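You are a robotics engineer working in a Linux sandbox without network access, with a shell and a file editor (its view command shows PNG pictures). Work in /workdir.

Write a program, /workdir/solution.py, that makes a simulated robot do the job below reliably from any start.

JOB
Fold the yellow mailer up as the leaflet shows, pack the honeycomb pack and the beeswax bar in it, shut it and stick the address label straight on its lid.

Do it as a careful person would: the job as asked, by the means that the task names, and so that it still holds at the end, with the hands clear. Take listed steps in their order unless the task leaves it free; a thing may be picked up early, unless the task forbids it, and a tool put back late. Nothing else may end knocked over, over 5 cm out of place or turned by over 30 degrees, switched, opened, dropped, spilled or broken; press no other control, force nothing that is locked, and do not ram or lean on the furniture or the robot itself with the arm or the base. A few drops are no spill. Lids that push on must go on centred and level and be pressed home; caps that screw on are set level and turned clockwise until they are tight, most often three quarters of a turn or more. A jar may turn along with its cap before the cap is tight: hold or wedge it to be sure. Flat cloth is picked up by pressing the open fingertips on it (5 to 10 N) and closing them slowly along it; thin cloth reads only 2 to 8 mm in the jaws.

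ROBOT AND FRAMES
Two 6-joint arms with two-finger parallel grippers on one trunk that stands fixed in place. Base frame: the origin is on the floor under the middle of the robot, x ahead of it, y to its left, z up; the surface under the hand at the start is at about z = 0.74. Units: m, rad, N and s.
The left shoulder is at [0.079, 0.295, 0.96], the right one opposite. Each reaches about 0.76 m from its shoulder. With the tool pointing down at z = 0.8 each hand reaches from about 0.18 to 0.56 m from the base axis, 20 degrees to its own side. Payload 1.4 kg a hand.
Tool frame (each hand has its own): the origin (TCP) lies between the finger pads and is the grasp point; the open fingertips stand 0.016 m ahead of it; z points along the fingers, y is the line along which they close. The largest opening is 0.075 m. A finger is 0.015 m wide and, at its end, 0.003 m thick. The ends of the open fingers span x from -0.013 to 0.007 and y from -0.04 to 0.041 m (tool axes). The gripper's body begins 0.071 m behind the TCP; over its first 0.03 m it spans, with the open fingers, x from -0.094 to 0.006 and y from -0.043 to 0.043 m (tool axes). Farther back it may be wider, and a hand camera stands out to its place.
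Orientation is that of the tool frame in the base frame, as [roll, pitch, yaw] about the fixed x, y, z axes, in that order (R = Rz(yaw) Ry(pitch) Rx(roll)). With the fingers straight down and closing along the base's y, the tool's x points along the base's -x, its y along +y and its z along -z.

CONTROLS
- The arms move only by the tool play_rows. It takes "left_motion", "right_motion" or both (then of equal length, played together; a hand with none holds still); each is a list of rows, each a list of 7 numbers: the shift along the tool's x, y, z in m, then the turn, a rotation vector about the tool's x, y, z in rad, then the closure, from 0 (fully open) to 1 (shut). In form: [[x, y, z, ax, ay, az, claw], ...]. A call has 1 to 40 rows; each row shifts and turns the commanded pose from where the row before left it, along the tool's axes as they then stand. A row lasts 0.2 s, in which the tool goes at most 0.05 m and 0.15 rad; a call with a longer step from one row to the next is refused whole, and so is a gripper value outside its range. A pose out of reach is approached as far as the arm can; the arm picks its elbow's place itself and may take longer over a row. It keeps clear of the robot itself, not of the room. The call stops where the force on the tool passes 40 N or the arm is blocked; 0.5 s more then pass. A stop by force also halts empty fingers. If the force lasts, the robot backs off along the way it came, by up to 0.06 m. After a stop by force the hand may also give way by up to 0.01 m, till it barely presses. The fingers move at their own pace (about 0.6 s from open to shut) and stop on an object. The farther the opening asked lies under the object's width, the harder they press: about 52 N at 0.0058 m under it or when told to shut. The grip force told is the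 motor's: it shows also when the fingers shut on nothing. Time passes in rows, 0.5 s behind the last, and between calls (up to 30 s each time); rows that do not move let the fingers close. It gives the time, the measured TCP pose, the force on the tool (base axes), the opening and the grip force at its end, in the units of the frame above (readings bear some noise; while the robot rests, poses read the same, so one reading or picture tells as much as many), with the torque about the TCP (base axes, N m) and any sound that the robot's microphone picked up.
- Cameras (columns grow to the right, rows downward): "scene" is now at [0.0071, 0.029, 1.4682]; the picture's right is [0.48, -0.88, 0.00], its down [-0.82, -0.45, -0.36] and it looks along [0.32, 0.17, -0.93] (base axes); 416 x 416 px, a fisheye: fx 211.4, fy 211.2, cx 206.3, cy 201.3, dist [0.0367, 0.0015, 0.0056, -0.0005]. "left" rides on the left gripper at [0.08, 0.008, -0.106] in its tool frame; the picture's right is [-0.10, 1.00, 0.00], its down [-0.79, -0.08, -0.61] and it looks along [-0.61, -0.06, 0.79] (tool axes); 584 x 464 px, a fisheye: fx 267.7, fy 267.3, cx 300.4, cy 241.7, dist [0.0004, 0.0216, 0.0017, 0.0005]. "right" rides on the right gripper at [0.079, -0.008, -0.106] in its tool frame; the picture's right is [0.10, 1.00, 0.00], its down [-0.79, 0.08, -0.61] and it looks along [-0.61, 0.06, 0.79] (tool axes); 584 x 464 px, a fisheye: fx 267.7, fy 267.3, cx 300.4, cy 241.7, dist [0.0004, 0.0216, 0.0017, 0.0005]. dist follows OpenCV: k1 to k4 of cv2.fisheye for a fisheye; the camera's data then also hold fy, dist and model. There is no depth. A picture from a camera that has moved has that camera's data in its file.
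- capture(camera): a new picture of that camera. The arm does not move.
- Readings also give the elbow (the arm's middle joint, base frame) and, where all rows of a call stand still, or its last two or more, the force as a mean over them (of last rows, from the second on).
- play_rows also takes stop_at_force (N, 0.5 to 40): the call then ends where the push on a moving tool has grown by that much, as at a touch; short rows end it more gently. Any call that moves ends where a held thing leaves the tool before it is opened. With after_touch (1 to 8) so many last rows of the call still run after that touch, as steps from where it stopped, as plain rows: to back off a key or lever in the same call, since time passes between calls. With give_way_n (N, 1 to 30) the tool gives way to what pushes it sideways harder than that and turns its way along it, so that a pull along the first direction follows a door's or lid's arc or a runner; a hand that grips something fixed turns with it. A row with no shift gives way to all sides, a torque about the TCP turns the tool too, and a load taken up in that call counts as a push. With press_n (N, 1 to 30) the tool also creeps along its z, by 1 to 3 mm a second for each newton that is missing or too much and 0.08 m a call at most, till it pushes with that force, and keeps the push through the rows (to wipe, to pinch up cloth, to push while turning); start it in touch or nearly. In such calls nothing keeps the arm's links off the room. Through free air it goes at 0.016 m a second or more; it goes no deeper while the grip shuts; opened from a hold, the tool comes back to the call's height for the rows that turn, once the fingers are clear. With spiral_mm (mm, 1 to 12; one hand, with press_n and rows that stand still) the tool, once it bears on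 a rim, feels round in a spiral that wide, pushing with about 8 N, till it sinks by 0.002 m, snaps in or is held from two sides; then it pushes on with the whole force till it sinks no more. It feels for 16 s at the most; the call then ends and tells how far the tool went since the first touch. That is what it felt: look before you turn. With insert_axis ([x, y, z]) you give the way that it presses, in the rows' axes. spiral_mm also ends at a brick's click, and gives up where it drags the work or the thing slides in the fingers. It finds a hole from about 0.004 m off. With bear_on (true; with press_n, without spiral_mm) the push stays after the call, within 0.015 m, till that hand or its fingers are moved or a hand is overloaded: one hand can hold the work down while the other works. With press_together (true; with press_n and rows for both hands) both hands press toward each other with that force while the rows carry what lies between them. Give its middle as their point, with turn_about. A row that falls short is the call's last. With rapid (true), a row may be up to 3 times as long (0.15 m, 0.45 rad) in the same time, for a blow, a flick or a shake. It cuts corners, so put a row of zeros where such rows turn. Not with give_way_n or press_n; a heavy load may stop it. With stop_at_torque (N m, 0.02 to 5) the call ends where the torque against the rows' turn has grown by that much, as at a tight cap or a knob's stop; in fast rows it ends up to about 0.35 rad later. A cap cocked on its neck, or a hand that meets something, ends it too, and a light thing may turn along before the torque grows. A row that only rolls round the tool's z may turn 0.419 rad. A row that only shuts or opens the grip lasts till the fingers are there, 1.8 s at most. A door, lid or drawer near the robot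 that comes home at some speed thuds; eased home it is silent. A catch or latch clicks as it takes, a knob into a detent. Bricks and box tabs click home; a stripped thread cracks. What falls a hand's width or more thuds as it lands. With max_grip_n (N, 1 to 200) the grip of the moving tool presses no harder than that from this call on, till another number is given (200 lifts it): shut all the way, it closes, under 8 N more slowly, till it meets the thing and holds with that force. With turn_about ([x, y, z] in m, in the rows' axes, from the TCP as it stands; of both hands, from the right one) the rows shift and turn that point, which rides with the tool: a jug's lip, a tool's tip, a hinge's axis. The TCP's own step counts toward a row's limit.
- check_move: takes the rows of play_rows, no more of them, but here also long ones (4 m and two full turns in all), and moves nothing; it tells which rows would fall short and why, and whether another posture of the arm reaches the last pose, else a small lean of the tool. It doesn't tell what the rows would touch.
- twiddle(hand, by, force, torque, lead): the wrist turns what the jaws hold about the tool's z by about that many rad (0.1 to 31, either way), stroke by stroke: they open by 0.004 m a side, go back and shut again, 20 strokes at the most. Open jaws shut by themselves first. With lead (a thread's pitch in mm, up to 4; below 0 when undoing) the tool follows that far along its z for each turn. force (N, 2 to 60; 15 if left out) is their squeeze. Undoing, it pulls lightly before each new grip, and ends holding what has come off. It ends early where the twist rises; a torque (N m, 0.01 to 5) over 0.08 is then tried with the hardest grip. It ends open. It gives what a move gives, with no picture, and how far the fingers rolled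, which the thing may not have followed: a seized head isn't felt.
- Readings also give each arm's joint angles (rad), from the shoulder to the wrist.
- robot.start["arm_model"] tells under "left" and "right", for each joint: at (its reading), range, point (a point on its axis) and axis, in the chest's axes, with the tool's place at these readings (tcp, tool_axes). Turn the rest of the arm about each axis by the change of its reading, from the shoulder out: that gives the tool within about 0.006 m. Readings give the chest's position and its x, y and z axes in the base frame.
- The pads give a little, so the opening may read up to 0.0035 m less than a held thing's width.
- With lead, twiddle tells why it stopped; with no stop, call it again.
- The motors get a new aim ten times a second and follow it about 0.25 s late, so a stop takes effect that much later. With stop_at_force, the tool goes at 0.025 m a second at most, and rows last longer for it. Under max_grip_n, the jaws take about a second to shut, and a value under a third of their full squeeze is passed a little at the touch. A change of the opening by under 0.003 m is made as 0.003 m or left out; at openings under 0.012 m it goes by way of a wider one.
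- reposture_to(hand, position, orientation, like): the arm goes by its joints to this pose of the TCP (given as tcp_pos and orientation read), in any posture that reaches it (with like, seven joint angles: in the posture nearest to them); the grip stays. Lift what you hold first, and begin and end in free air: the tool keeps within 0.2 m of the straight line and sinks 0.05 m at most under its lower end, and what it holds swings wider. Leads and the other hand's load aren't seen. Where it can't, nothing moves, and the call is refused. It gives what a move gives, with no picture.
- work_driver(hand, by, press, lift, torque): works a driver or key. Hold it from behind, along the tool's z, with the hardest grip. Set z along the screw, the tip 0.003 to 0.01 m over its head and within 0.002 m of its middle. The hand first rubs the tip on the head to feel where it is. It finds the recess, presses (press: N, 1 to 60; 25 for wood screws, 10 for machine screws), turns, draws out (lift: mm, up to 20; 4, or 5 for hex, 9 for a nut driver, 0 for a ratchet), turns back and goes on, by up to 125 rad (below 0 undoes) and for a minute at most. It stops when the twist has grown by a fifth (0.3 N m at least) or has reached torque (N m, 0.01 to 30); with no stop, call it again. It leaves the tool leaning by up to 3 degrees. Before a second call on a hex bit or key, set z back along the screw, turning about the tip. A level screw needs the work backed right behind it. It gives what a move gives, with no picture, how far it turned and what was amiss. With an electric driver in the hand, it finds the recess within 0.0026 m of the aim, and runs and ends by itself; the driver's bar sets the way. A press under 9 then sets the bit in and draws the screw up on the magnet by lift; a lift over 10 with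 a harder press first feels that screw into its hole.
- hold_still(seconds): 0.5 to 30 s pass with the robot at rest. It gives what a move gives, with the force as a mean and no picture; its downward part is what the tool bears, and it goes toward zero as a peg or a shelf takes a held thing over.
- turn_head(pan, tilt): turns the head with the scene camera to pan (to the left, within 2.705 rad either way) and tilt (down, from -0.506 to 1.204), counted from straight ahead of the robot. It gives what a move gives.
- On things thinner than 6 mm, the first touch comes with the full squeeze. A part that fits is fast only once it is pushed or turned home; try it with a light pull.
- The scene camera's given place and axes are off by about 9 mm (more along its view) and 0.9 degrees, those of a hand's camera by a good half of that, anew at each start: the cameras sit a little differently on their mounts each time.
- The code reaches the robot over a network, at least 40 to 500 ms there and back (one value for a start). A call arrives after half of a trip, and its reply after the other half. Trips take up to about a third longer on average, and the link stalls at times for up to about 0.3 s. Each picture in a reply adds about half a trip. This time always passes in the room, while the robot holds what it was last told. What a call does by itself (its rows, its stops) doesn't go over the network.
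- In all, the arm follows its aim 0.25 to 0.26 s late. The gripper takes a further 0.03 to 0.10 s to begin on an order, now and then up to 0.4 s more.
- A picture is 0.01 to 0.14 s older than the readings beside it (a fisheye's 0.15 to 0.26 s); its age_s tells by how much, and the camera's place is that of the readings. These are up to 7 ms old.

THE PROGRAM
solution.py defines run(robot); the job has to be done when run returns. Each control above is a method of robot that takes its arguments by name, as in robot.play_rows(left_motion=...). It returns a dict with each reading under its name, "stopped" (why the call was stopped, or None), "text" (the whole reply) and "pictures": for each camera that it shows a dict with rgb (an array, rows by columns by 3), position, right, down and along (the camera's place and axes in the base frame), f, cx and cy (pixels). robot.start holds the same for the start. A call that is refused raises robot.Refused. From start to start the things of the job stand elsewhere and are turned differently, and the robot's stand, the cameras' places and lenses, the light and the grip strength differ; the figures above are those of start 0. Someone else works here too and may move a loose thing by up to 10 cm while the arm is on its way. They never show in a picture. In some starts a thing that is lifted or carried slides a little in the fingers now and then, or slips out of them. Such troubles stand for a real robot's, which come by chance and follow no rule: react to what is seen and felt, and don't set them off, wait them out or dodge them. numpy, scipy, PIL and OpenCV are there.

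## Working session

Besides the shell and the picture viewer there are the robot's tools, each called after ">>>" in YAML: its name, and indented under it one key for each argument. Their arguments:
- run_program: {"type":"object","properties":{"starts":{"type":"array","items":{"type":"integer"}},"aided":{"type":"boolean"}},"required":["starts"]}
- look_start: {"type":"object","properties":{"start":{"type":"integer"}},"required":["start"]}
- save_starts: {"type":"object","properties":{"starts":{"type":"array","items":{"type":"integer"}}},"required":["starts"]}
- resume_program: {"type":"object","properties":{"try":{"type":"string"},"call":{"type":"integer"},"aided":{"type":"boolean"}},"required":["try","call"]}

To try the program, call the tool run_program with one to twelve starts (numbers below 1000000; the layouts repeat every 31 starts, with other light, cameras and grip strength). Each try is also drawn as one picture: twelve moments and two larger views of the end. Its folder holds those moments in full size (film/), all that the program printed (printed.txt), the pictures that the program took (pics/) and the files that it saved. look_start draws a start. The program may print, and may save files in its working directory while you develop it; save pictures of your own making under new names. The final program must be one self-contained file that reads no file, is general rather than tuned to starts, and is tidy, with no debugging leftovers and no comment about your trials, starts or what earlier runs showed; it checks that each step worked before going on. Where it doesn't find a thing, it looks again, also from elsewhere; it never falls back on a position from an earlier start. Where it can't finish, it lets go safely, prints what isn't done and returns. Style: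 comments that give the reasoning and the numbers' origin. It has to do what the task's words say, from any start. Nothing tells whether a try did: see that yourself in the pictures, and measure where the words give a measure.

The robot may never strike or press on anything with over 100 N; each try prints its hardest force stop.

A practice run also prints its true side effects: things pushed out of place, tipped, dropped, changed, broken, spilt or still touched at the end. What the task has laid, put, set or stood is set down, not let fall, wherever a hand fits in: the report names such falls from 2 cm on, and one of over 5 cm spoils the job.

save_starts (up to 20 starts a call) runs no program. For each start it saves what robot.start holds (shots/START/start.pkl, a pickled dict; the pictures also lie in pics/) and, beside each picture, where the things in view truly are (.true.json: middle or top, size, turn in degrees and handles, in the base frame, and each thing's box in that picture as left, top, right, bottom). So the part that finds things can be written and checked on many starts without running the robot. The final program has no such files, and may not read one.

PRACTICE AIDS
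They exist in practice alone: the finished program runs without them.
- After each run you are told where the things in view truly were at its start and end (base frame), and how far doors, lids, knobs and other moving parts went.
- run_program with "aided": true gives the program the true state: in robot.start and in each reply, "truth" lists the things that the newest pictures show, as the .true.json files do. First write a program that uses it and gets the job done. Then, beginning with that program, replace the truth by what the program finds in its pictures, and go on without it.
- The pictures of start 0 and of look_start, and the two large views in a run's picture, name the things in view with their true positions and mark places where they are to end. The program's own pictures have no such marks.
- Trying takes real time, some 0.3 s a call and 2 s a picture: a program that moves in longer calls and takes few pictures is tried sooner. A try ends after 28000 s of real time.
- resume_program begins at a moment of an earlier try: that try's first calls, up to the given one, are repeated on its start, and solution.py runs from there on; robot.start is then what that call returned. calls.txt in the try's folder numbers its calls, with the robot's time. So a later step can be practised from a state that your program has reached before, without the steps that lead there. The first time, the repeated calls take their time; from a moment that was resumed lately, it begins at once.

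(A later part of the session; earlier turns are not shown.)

```bash
cd /workdir/dev; cat p_box.py p_see.py p_plan.py
```

```text
# The blank as it lies flat, in mm: x to its right, y toward the lid, origin in the middle of the floor.
# Each panel: its parent, a point of its crease, the way it points from there, and its outline.
CARD = 2.6
PANELS = {
    "floor": (None, (0, 0), (0, 1), [(-98, -59), (98, -59), (98, 59), (-98, 59)]),
    "front": ("floor", (0, -59), (0, -1), [(-94.7, -59), (-94.7, -116.5), (94.7, -116.5), (94.7, -59)]),
    "back": ("floor", (0, 59), (0, 1), [(94.7, 59), (94.7, 117), (-94.7, 117), (-94.7, 59)]),
    "lid": ("back", (0, 117), (0, 1), [(87, 117), (87, 231.7), (-87, 231.7), (-87, 117)]),
    "tuck": ("lid", (0, 231.7), (0, 1), [(82.5, 231.7), (82.5, 262), (80, 274), (74, 281), (64, 284), (-64, 284),
                                         (-74, 281), (-80, 274), (-82.5, 262), (-82.5, 231.7)]),
}
SIDE_PANELS = {
    "front ear": ("front", (94.7, -88), [(94.7, -114.8), (123, -113.2), (148.5, -100), (148.5, -62), (94.7, -62)]),
    "back ear": ("back", (94.7, 88), [(94.7, 62), (148.5, 62), (148.5, 100), (123, 113.2), (94.7, 114.8)]),
    "wing": ("lid", (87, 188), [(87, 119.5), (100, 123.5), (110, 131), (122, 146), (135.5, 168), (135.5, 209), (87, 225.5)]),
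    "outer": ("floor", (98, 0), [(98, -60.5), (156, -60.5), (156, 60.5), (98, 60.5)]),
    "top": ("outer", (156, 0), [(156, -56.5), (163, -56.3), (163, 56.3), (156, 56.5)]),
    "inner": ("top", (163, 0), [(163, -56.3), (218, -53.5), (218, 53.5), (163, 56.3)]),
}
SIGN = {"left": -1, "right": 1}
for _side, _s in SIGN.items():
    for _name, (_parent, _at, _outline) in SIDE_PANELS.items():
        PANELS[f"{_side} {_name}"] = (f"{_side} {_parent}" if _parent in SIDE_PANELS else _parent, (_s * _at[0], _at[1]), (_s, 0),
                                      [(_s * x, y) for x, y in _outline[::_s]])
SLABS = [(name, np.array([(x, y, z) for x, y in outline for z in (-CARD / 2, CARD / 2)])) for name, (*_, outline) in PANELS.items()]
SLABS += [(side + " inner", block((s * 218, s * 220.5), (t * 21, t * 41), (-CARD / 2, CARD / 2))) for side, s in SIGN.items() for t in (-1, 1)]
FACES = {name: skin([(x, y, z) for x, y in panel[3] for z in (-0.1, 0.1)], 5) for name, panel in PANELS.items()}


class Box:
    """Where the mailer is and how far each crease is folded (degrees)."""

    def __init__(self, x, y, yaw, angles=None):
        self.x, self.y, self.yaw = x, y, yaw
        self.angles = dict.fromkeys(PANELS, 0.0) if angles is None else dict(angles)

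    @property
    def R(self):
        return rz(self.yaw)

    def p(self, x, y, z):
        """A place given in the mailer's axes (mm over the table), in the base frame."""
        return np.array([self.x, self.y, TABLE]) + self.R @ np.array([x, y, z], float) / 1000

    def local(self, p):
        return self.R.T @ (p - [self.x, self.y, TABLE]) * 1000

    def frames(self, angles=None):
        """For each panel the turn and shift that take the flat card's middle plane to the mailer's axes."""
        angles = {**self.angles, **(angles or {})}
        frames = {"floor": (np.eye(3), np.array([0, 0, CARD / 2]))}
        for name, (parent, at, out, _) in PANELS.items():
            if parent:
                R, t = frames[parent]
                Q, at = rot(np.array([out[1], -out[0], 0]) * np.radians(angles[name])), np.array([*at, 0])
                frames[name] = (R @ Q, t + R @ (at - Q @ at))
        return frames

    def on(self, name, point, angles=None):
        """A point of a panel (as given on the flat blank) and the panel's axes, in the base frame."""
        R, t = self.frames(angles)[name]
        return self.p(*(R @ np.array(point, float) + t)), self.R @ R

    def at(self, x, y, yaw, **angles):
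        return Box(x, y, yaw, {**self.angles, **angles})

    def bodies(self):
        """The corners of each convex part, in the base frame."""
        frames, R, middle = self.frames(), self.R, self.p(0, 0, 0)
        return [(corners @ frames[name][0].T + frames[name][1]) @ R.T / 1000 + middle for name, corners in SLABS]

    def standing(self, angles=None, but=()):
        """Points on all the card that stands clear of the table."""
        points = np.vstack([FACES[name] @ R.T + t for name, (R, t) in self.frames(angles).items() if name == "floor" or name not in but])
        return points[points[:, 2] > 12] @ self.R.T / 1000 + self.p(0, 0, 0)

    def spots(self):
        """Places (mailer's axes) where a fingertip can press: on card that lies flat, away from edges and from what stands."""
        frames = self.frames()
        flat = np.zeros((420, 460), np.uint8)
        for name, (*_, outline) in PANELS.items():
            if frames[name][0][2, 2] > 0.99:
                cv2.fillPoly(flat, [np.int32(outline) + [230, 125]], 1)
        inside = cv2.distanceTransform(flat, cv2.DIST_L2, 5)
        spots = np.array([(x, y, CARD) for x in range(-210, 211, 15) for y in range(-105, 280, 15) if inside[y + 125, x + 230] > 22])
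        standing = self.standing()
        if len(standing):
            tree = cKDTree((standing - self.p(0, 0, 0)) @ self.R[:, :2] * 1000)
            spots = spots[tree.query(spots[:, :2])[0] > 70]
        return spots


class Thing:
    """A block that stands on the table: its middle, the way its length points, and its size in mm."""

    def __init__(self, x, y, yaw, size, base=TABLE):
        self.x, self.y, self.yaw, self.size, self.base = x, y, yaw, size, base

    def p(self, x, y, z):
        return np.array([self.x, self.y, self.base]) + rz(self.yaw) @ np.array([x, y, z], float) / 1000

    def at(self, x, y, yaw):
        return Thing(x, y, yaw, self.size, self.base)

    def bodies(self):
        length, width, height = self.size
        return [block((-length / 2, length / 2), (-width / 2, width / 2), (0, height)) @ rz(self.yaw).T / 1000 + self.p(0, 0, 0)]

    def points(self):
        return skin(self.bodies()[0], 0.006)


# A raster over the table, on which pictures and shapes are compared: rows run along x, columns along y.
CELL = 0.0025
CORNER = np.array([0.05, -0.85])
RASTER = np.stack(np.meshgrid(np.arange(400), np.arange(680), indexing="ij"), -1) * CELL + CORNER


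def cells(xy):
    """Column and row of places on the table."""
    return ((xy - CORNER) / CELL)[..., ::-1]


def fill(shapes):
    """The cells inside some convex shapes, each given by points on the table."""
    mask = np.zeros(RASTER.shape[:2], np.uint8)
    for shape in shapes:
        cv2.fillConvexPoly(mask, cv2.convexHull(np.int32(cells(shape[:, :2]) * 16)), 1, shift=4)
    return mask > 0


def distance(mask):
    return np.minimum(cv2.distanceTransform(np.uint8(~mask), cv2.DIST_L2, 5) * CELL, 9)


def grown(mask, by):
    return distance(mask) <= by


def warmth(rgb):
    return (rgb[..., 0] - rgb[..., 2]) / (rgb.sum(-1) + 30)


class View:
    """A picture and the true place of its camera. Things are found by their outlines against the blue table."""

    def __init__(self, picture, p, R):
        self.lens, self.p, self.R = picture, p, R
        rgb = cv2.GaussianBlur(picture["rgb"].astype(np.float32), (0, 0), 0.7)
        # The bluest pixels are the table's; giving it one colour takes the camera's cast and brightness out.
        # The warmth is then -0.13 for the table, -0.05 to 0 for grey and white, and 0.22 for yellow.
        warm = warmth(rgb)
        rgb *= [105, 130, 160] / np.median(rgb[warm < np.percentile(warm, 2) + 0.03], axis=0)
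        self.warm, self.light = warm, light = warmth(rgb), rgb.mean(-1)
        table, yellow, white = (warm < -0.085) & (light < 190), warm > 0.1, (light > 190) & (warm < 0.05)
        kinds = {"yellow": (yellow, table), "pale": (~table & (light > 105), table), "dark": (~table & ~yellow & (light < 125), table),
                 "white": (white, light < 175)}
        # 1 where a pixel has the colour of that kind of thing, -1 where it has that of its background
        self.signs = {kind: np.float32(inside) - outside for kind, (inside, outside) in kinds.items()}
        self.maps = {}

    def project(self, points):
        d = (points - self.p) @ self.R
        r = np.hypot(d[..., 0], d[..., 1]) + 1e-9
        angle = np.arctan2(r, d[..., 2])
        scale = angle * np.polyval([*self.lens["dist"][::-1], 1], angle ** 2) / r
        return d[..., :2] * scale[..., None] * [self.lens["f"], self.lens["fy"]] + [self.lens["cx"], self.lens["cy"]]

    def shadow(self, points):
        """Where the rays through some points meet the table."""
        d = points - self.p
        return self.p[:2] + d[..., :2] * (TABLE - self.p[2]) / np.minimum(d[..., 2:], -0.01)

    def pixels(self, image, uv):
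        return cv2.remap(image, np.float32(uv), None, cv2.INTER_LINEAR)

    def map(self, kind):
        if kind not in self.maps:
            self.maps[kind] = self.pixels(self.signs[kind], self.project(np.dstack([RASTER, np.full(RASTER.shape[:2], TABLE)])))
        return self.maps[kind]

    def covers(self, *things):
        """The cells of the raster that some things hide from this camera."""
        return fill(self.shadow(body) for thing in things for body in thing.bodies())

    def agreement(self, box):
        """The area of yellow less that of the table within the mailer's silhouette, in square cm."""
        return self.map("yellow")[self.covers(box)].sum() * CELL ** 2 * 1e4

    def misses(self, thing):
        """Whether over 4 square cm of the table show well inside a thing's silhouette. Hands in the way do not count."""
        return np.sum(self.map("yellow")[~grown(~self.covers(thing), 0.008)] < -0.5) * CELL ** 2 > 4e-4

    def fold(self, box, name):
        """How far a panel is folded: as is thought, unless its silhouette fits a smaller angle better by 5 square cm."""
        gains = {angle: self.agreement(box.at(box.x, box.y, box.yaw, **{name: angle})) for angle in range(0, 70, 5)}
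        best = max(gains, key=gains.get)
        print("  fold", name, box.angles[name], best, round(gains[best] - self.agreement(box), 1))  # dev
        return best if gains[best] > self.agreement(box) + 5 else box.angles[name]

    def match(self, thing, kind, reach, turns, known=()):
        """Slide and turn a thing's silhouette to where it is filled and has background all round: the thing there, and a score up to 1."""
        pad = int(reach / CELL)
        signs = np.pad(np.where(grown(self.covers(*known), 0.004), np.float32(-1), self.map(kind)) if known else self.map(kind), pad)
        best = (-1, thing)
        for turn in turns:
            inside = self.covers(thing.at(thing.x, thing.y, thing.yaw + turn))
            if not inside.any():
                continue
            near = grown(inside, 0.012)
            col, row, width, height = cv2.boundingRect(np.uint8(near))
            template = (inside / inside.sum() - (near & ~inside) / (near & ~inside).sum())[row:row + height, col:col + width]
            scores = cv2.matchTemplate(signs[row:row + height + 2 * pad, col:col + width + 2 * pad], np.float32(template / 2), cv2.TM_CCORR)
            _, score, _, (dy, dx) = cv2.minMaxLoc(scores)
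            if score > best[0]:
                best = (score, thing.at(thing.x + (dx - pad) * CELL, thing.y + (dy - pad) * CELL, thing.yaw + turn))
        return best[1], best[0]

    def outline(self, bodies):
        """Points on the silhouette of some convex bodies, as mixtures of their corners, and the outward normals in the picture."""
        corners = np.vstack(bodies)
        flat, uv = self.shadow(corners), self.project(corners)
        firsts = np.cumsum([0] + [len(body) for body in bodies])
        hulls = [a + cv2.convexHull(np.float32(flat[a:b] * 1000), returnPoints=False)[:, 0] for a, b in zip(firsts, firsts[1:])]
        tail, head = np.concatenate(hulls), np.concatenate([np.roll(hull, -1) for hull in hulls])
        side = (flat[head] - flat[tail]) @ [[0, -1], [1, 0]]
        side /= np.linalg.norm(side, axis=1, keepdims=True) + 1e-12
        counts = np.minimum(np.linalg.norm(uv[head] - uv[tail], axis=1) // 3, 30).astype(int)
        edge = np.repeat(np.arange(len(tail)), counts)
        mix = np.zeros((len(edge), len(corners)))
        mix[range(len(edge)), head[edge]] = along = np.concatenate([(np.arange(n) + 0.5) / max(n, 1) for n in counts])
        mix[range(len(edge)), tail[edge]] = 1 - along
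        points = mix @ corners
        # a point counts where no other body lies within three pixels of it
        beyond = self.shadow(points) + side[edge] * 3 * np.linalg.norm(points - self.p, axis=1, keepdims=True) / self.lens["f"]
        outside = beyond @ side.T > np.sum(flat[tail] * side, 1)
        free = np.logical_or.reduceat(outside, np.cumsum([0] + [len(hull) for hull in hulls[:-1]]), axis=1).all(1)
        at = self.project(points)
        normal = (self.project(points + 1e-3 * (corners[head] - corners[tail])[edge]) - at) @ [[0, 1], [-1, 0]]
        return mix[free], at[free], (normal / np.linalg.norm(normal, axis=1, keepdims=True))[free]

    def edges(self, at, normal, kind, radius):
        """Along each normal, how far off the step from the thing's colour to its background lies, and whether there is one."""
        steps = np.arange(-radius - 3, radius + 3.1, 0.5)
        uv = at[:, None] + steps[:, None] * normal[:, None]
        # shade and shadows change the warmth little; only the white label is better told by its brightness
        value, sign = self.pixels(self.light if kind == "white" else self.warm, uv), self.pixels(self.signs[kind], uv)
        slope = (value[:, 4:-8] - value[:, 8:-4]) * (1 - 0.5 * np.abs(steps[6:-6]) / radius)
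        slope *= (sign[:, 1:-11] > 0.5) & (sign[:, 11:-1] < -0.5)
        k = slope.argmax(1)
        window = value[np.arange(len(k))[:, None], k[:, None] + np.arange(13)]
        # the edge lies where a sharp step would hold the same amount of the thing's colour
        share = (window - window[:, -1:]) / np.maximum(window[:, :1] - window[:, -1:], 1e-6)
        return steps[k] + (np.clip(share, 0, 1).sum(1) - 0.5) / 2, slope.max(1) > 0

    def fit(self, make, spread, kind, radii):
        """Fit the bodies make(x) to the picture, with x expected about 0 within spread. Gives x, its information
        matrix, and the part of the outline that was found where the fit puts it."""
        spread = np.r_[spread, 0.5]
        x, H, found = np.zeros(len(spread)), np.eye(len(spread)), 0.0
        for radius in radii:
            mix, at, normal = self.outline(make(x[:-1] * spread[:-1]))
            if len(at) == 0:
                break
            off, seen = self.edges(at, normal, kind, radius)
            # the last unknown is a bias in pixels, by which blur and shading move all edges outward
            J = [np.sum((self.project(mix @ np.vstack(make(((x + dx) * spread)[:-1]))) - at) * normal, 1) / 0.01 for dx in np.eye(len(x))[:-1] * 0.01]
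            J = np.c_[np.transpose(J), np.full(len(at), spread[-1])][seen]
            off, step = off[seen] - x[-1] * spread[-1], np.zeros(len(x))
            for scale in np.geomspace(radius, max(radius / 6, 0.6), 6):
                weight = 1 / (1 + ((off - J @ step) / scale) ** 2) ** 2
                H = J.T @ (J * weight[:, None]) + np.eye(len(x))
                step = np.linalg.solve(H, J.T @ (off * weight) - x)
            x, found = x + step, np.sum(np.abs(off - J @ step) < 1.5) / len(at)
        return (x * spread)[:-1], np.linalg.inv((np.linalg.inv(H) * np.outer(spread, spread))[:-1, :-1]), found

    def refine(self, thing, kind, loose=None, radii=(5, 3, 2)):
        """The thing's place by its edges. loose: the creases that are fitted too, with the doubt about each in degrees."""
        loose = loose or {}
        moved = lambda x: thing.at(thing.x + x[0], thing.y + x[1], thing.yaw + x[2], **{n: thing.angles[n] + d for n, d in zip(loose, x[3:])})
        x, _, found = self.fit(lambda x: moved(x).bodies(), [0.01, 0.01, 8, *loose.values()], kind, radii)
        return moved(x), found


class Eyes:
    """Takes pictures, and learns from the flat blank where the cameras and the hands truly are."""

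    # The errors to expect. Of an arm: joint offsets, turn and shift of its foot, turn and shift of its camera.
    ARM = np.repeat([0.03, 0.02, 0.003, 0.008, 0.004], [6, 3, 3, 3, 3])
    HEAD = np.array([0.012, 0.012, 0.012, 0.006, 0.006, 0.009])
    # what that leaves unexplained in one picture: sag and play of the joints
    PLAY = np.repeat([0.002, 0.0007], 3)

    def __init__(self, rig):
        self.rig = rig
        self.head = np.zeros(6)
        self.blanks, self.sights = [], []

    def place(self, camera, picture, q, err):
        """The camera's true place and axes, for given errors."""
        p, R = np.array(picture["position"]), Rotation.from_matrix(np.c_[picture["right"], picture["down"], picture["along"]]).as_matrix()
        if camera == "scene":
            return p + R @ err[3:], R @ rot(err[:3])
        arm = self.rig.arms[camera]
        (p0, R0), (p1, R1) = arm.chain(q)[:2], arm.true_chain(q, err)[:2]
        return p1 + R1 @ (R0.T @ (p - p0) + err[15:]), R1 @ rot(err[12:15]) @ R0.T @ R

    def view(self, camera="scene"):
        picture, arm = self.rig.robot.capture(camera=camera)["pictures"][camera], self.rig.arms.get(camera)
        q = arm.exact_q() if arm else None
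        view = View(picture, *self.place(camera, picture, q, arm.err if arm else self.head))
        view.source = (camera, picture, q)
        return view

    def sight(self, view):
        """Note where a camera stands as told by the newest blank's outline. Tells whether the blank was seen well."""
        blank = self.blanks[-1]
        seen, _ = view.match(blank, "yellow", 0.04, range(-9, 10, 3))
        bodies = seen.bodies()
        # to turn and shift the camera is to move the blank the other way
        x, H, found = view.fit(lambda x: [(body - view.p - x[3:]) @ rot(x[:3]) + view.p for body in bodies],
                               np.repeat([0.04, 0.012], 3), "yellow", (20, 12, 7, 4, 2, 2))
        good = found > 0.3
        if good:
            weights = np.linalg.cholesky(np.linalg.inv(np.linalg.inv(H) * 4 + np.diag(self.PLAY ** 2))).T
            self.sights.append((view.source, len(self.blanks) - 1, seen, view.p + x[3:], rot(x[:3]) @ view.R, weights))
        return good

    def calibrate(self):
        """The errors of both arms and the head's camera, and the blank's places, that explain all sights best."""
        spread = np.r_[self.ARM, self.ARM, self.HEAD, [0.03, 0.03, 3] * len(self.blanks)]
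        start = np.r_[np.zeros(42), np.ravel([(b.x, b.y, b.yaw) for b in self.blanks])]

        def misfit(x):
            v = start + x * spread
            errors, out = dict(left=v[:18], right=v[18:36], scene=v[36:42]), [x]
            for (camera, picture, q), k, seen, p, R, weights in self.sights:
                blank = Box(*v[42 + 3 * k:45 + 3 * k])
                p1, R1 = self.place(camera, picture, q, errors[camera])
                out.append(weights @ np.r_[rotvec(seen.R @ blank.R.T @ R1 @ R.T), seen.p(*blank.local(p1)) - p])
            return np.concatenate(out)

        # the problem is nearly linear, so one Jacobian serves; reweighting keeps a bad sight from pulling
        x = (np.r_[self.rig.arms["left"].err, self.rig.arms["right"].err, self.head, start[42:]] - start) / spread
        off = misfit(x)
        J = np.transpose([(misfit(x + dx) - off) / 0.01 for dx in np.eye(len(x)) * 0.01])
        for turn in range(8):
            weight = np.r_[np.ones(len(x)), np.repeat(1 / (1 + np.mean(off[len(x):].reshape(-1, 6) ** 2, 1) * (turn > 1) / 4), 6)]
            x = x - np.linalg.solve(J.T @ (J * weight[:, None]), J.T @ (off * weight))
            off = misfit(x)
        v = start + x * spread
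        self.rig.arms["left"].err, self.rig.arms["right"].err, self.head = v[:18], v[18:36], v[36:42]
        self.blanks = [Box(*pose) for pose in v[42:].reshape(-1, 3)]
        self.res = off[len(v):].reshape(-1, 6)  # dev


def patches(*rectangles):
    """Points 10 mm apart over some rectangles (x from, x to, y from, y to)."""
    return np.vstack([block(np.linspace(x0, x1, int(abs(x1 - x0) / 10) + 2), np.linspace(y0, y1, int((y1 - y0) / 10) + 2), [0])
                      for x0, x1, y0, y1 in rectangles])


def look_up(image, points):
    col, row = np.moveaxis(np.round(cells(points[..., :2])).astype(int), -1, 0)
    return image[np.clip(row, 0, image.shape[0] - 1), np.clip(col, 0, image.shape[1] - 1)]


def placed(points, box):
    return points @ box.R.T / 1000 + box.p(0, 0, 0)


# The room that each part of the work takes, in the mailer's axes: the card, and the parts of a hand that are lower than the
# feeder's top (on the right) or the goods' (on the left). The figures follow from the hand's shape and its aims.
BLANK = np.vstack([np.linspace([*a, 0], [*b, 0], 5) for *_, outline in PANELS.values() for a, b in zip(outline, outline[1:] + outline[:1])])
FLAT_WORK = np.r_[BLANK, patches((218, 264, -10, 95), (140, 213, 60, 185), (-272, -218, -45, 50), (-190, -140, 60, 145))]
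ROLL_WORK = patches((-130, 330, -65, 60), (220, 300, -168, -65))
LID_WORK = patches((-150, 150, -90, 90))
# The blank turns about a point 50 mm behind the floor's middle, where its enclosing circle is least.
PIVOT = np.array([0, 50, 0])


class Table:
    """The table's top and what stands on it besides the things of the job, as the scene camera shows it."""

    def __init__(self, view, known):
        opened = lambda mask: grown(~grown(~mask, 0.007), 0.007)
        blue = view.map("yellow") < -0.5
        _, parts, stats, _ = cv2.connectedComponentsWithStats(np.uint8(opened(blue)))
        top = fill([RASTER[blue & (parts > 0) & (stats[parts, cv2.CC_STAT_AREA] * CELL ** 2 > 0.01)]])
        self.inside = distance(~top)
        # card may hang over the front edge; behind the table's middle, whatever is not blue may be the leaflet
        self.other = opened(~blue & ~grown(view.covers(*known), 0.012) & (top | (RASTER[..., 0] > 0.5)))
        rim = RASTER[::4, ::4][(self.other & grown(~self.other, 0.012) & (RASTER[..., 0] < 0.8))[::4, ::4]]
        self.wall = np.vstack([np.c_[rim, np.full(len(rim), TABLE + z)] for z in np.arange(0, 0.28, 0.012)])

    def clearance(self, things):
        return distance(self.other | fill(body for thing in things for body in thing.bodies()))

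    def station(self, work, fixed, loose, near, spread):
        """A place for the mailer, its front toward the robot: near a wanted one, with room for the work and on the table."""
        free, goods = self.clearance(fixed), [distance(fill(thing.bodies())) for thing in loose]

        def cost(box):
            points = placed(work, box)
            short = max(0.018 - look_up(free, points).min(), 0.025 - look_up(self.inside, box.p(0, -81, 0)), 0)
            return (np.sum(((np.array([box.x, box.y]) - near) / spread) ** 2) + (short / 0.004) ** 2 + 30 * np.mean(look_up(free, points) == 0) * 100
                    + sum(0.7 * (look_up(good, points).min() < 0.025) for good in goods))

        return min((Box(x, y, -90) for x in np.arange(0.38, 0.451, 0.005) for y in np.arange(-0.12, 0.261, 0.005)), key=cost)


class Route:
    """The cheapest ways to slide and turn the flat blank to a goal, on a grid of 2 cm and 10 degrees."""

    STEP = np.array([0.02, 0.02, 10])
    MOVES = np.array([move for move in np.ndindex(3, 3, 3) if move != (1, 1, 1)]) - 1
    # a turn of 10 degrees takes the fingertips about 3 cm
    LENGTHS = np.linalg.norm(MOVES * [0.02, 0.02, 0.03], axis=1)

    def __init__(self, table, fixed, loose, goal):
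        self.goal, self.first = goal, np.r_[goal.p(*PIVOT)[:2], goal.yaw] - self.STEP * [10, 18, 0]
        free, goods = table.clearance(fixed), distance(fill(body for thing in loose for body in thing.bodies()))
        middles = (np.stack(np.meshgrid(range(21), range(37), indexing="ij"), -1) * 0.02 + self.first[:2])
        cost = np.zeros((21, 37, 36))
        for k in range(36):
            points = middles[:, :, None] + ((BLANK - PIVOT) @ rz(goal.yaw + 10 * k).T)[:, :2] / 1000
            near = np.maximum(0.045 - look_up(free, points).min(2), 0) / 0.01
            hanging = np.maximum(np.mean(look_up(table.inside, points) == 0, 2) - 0.05, 0) / 0.05
            far = np.maximum(np.linalg.norm((middles - [0.43, 0]) * [1, 0.5], axis=2) - 0.08, 0) / 0.03
            cost[..., k] = 1 + near ** 3 + 1000 * np.mean(look_up(free, points) == 0, 2) + hanging ** 2 + far ** 2 + (look_up(goods, points).min(2) < 0.03)
        cost[[0, -1]] = cost[:, [0, -1]] = 1e6
        self.cost, self.togo = cost, np.full(cost.shape, np.inf)
        self.togo[10, 18, 0] = 0
        for _ in range(70):
            for move, length in zip(self.MOVES, self.LENGTHS):
                self.togo = np.minimum(self.togo, np.roll(self.togo, -move, (0, 1, 2)) + cost * length)

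    def poses(self, box):
        """The blank's poses from where it is to the goal."""
        here = np.r_[box.p(*PIVOT)[:2], box.yaw]
        node, path = np.clip(np.round((here - self.first) / self.STEP).astype(int), [1, 1, -999], [19, 35, 999]), [here]
        index = lambda node: tuple(np.transpose(node % self.cost.shape))
        while self.togo[index(node)] > 0:
            node = node + self.MOVES[np.argmin(self.togo[index(node + self.MOVES)] + self.cost[index(node)] * self.LENGTHS)]
            path.append(self.first + node * self.STEP)
        path = np.array(path[:max(len(path) - 1, 1)] + [self.first + node * self.STEP])
        path[1:-1] = (path[:-2] + path[1:-1] + path[2:]) / 3
        return [box.at(*(np.array([x, y]) - (rz(yaw) @ PIVOT)[:2] / 1000), yaw) for x, y, yaw in path]
```

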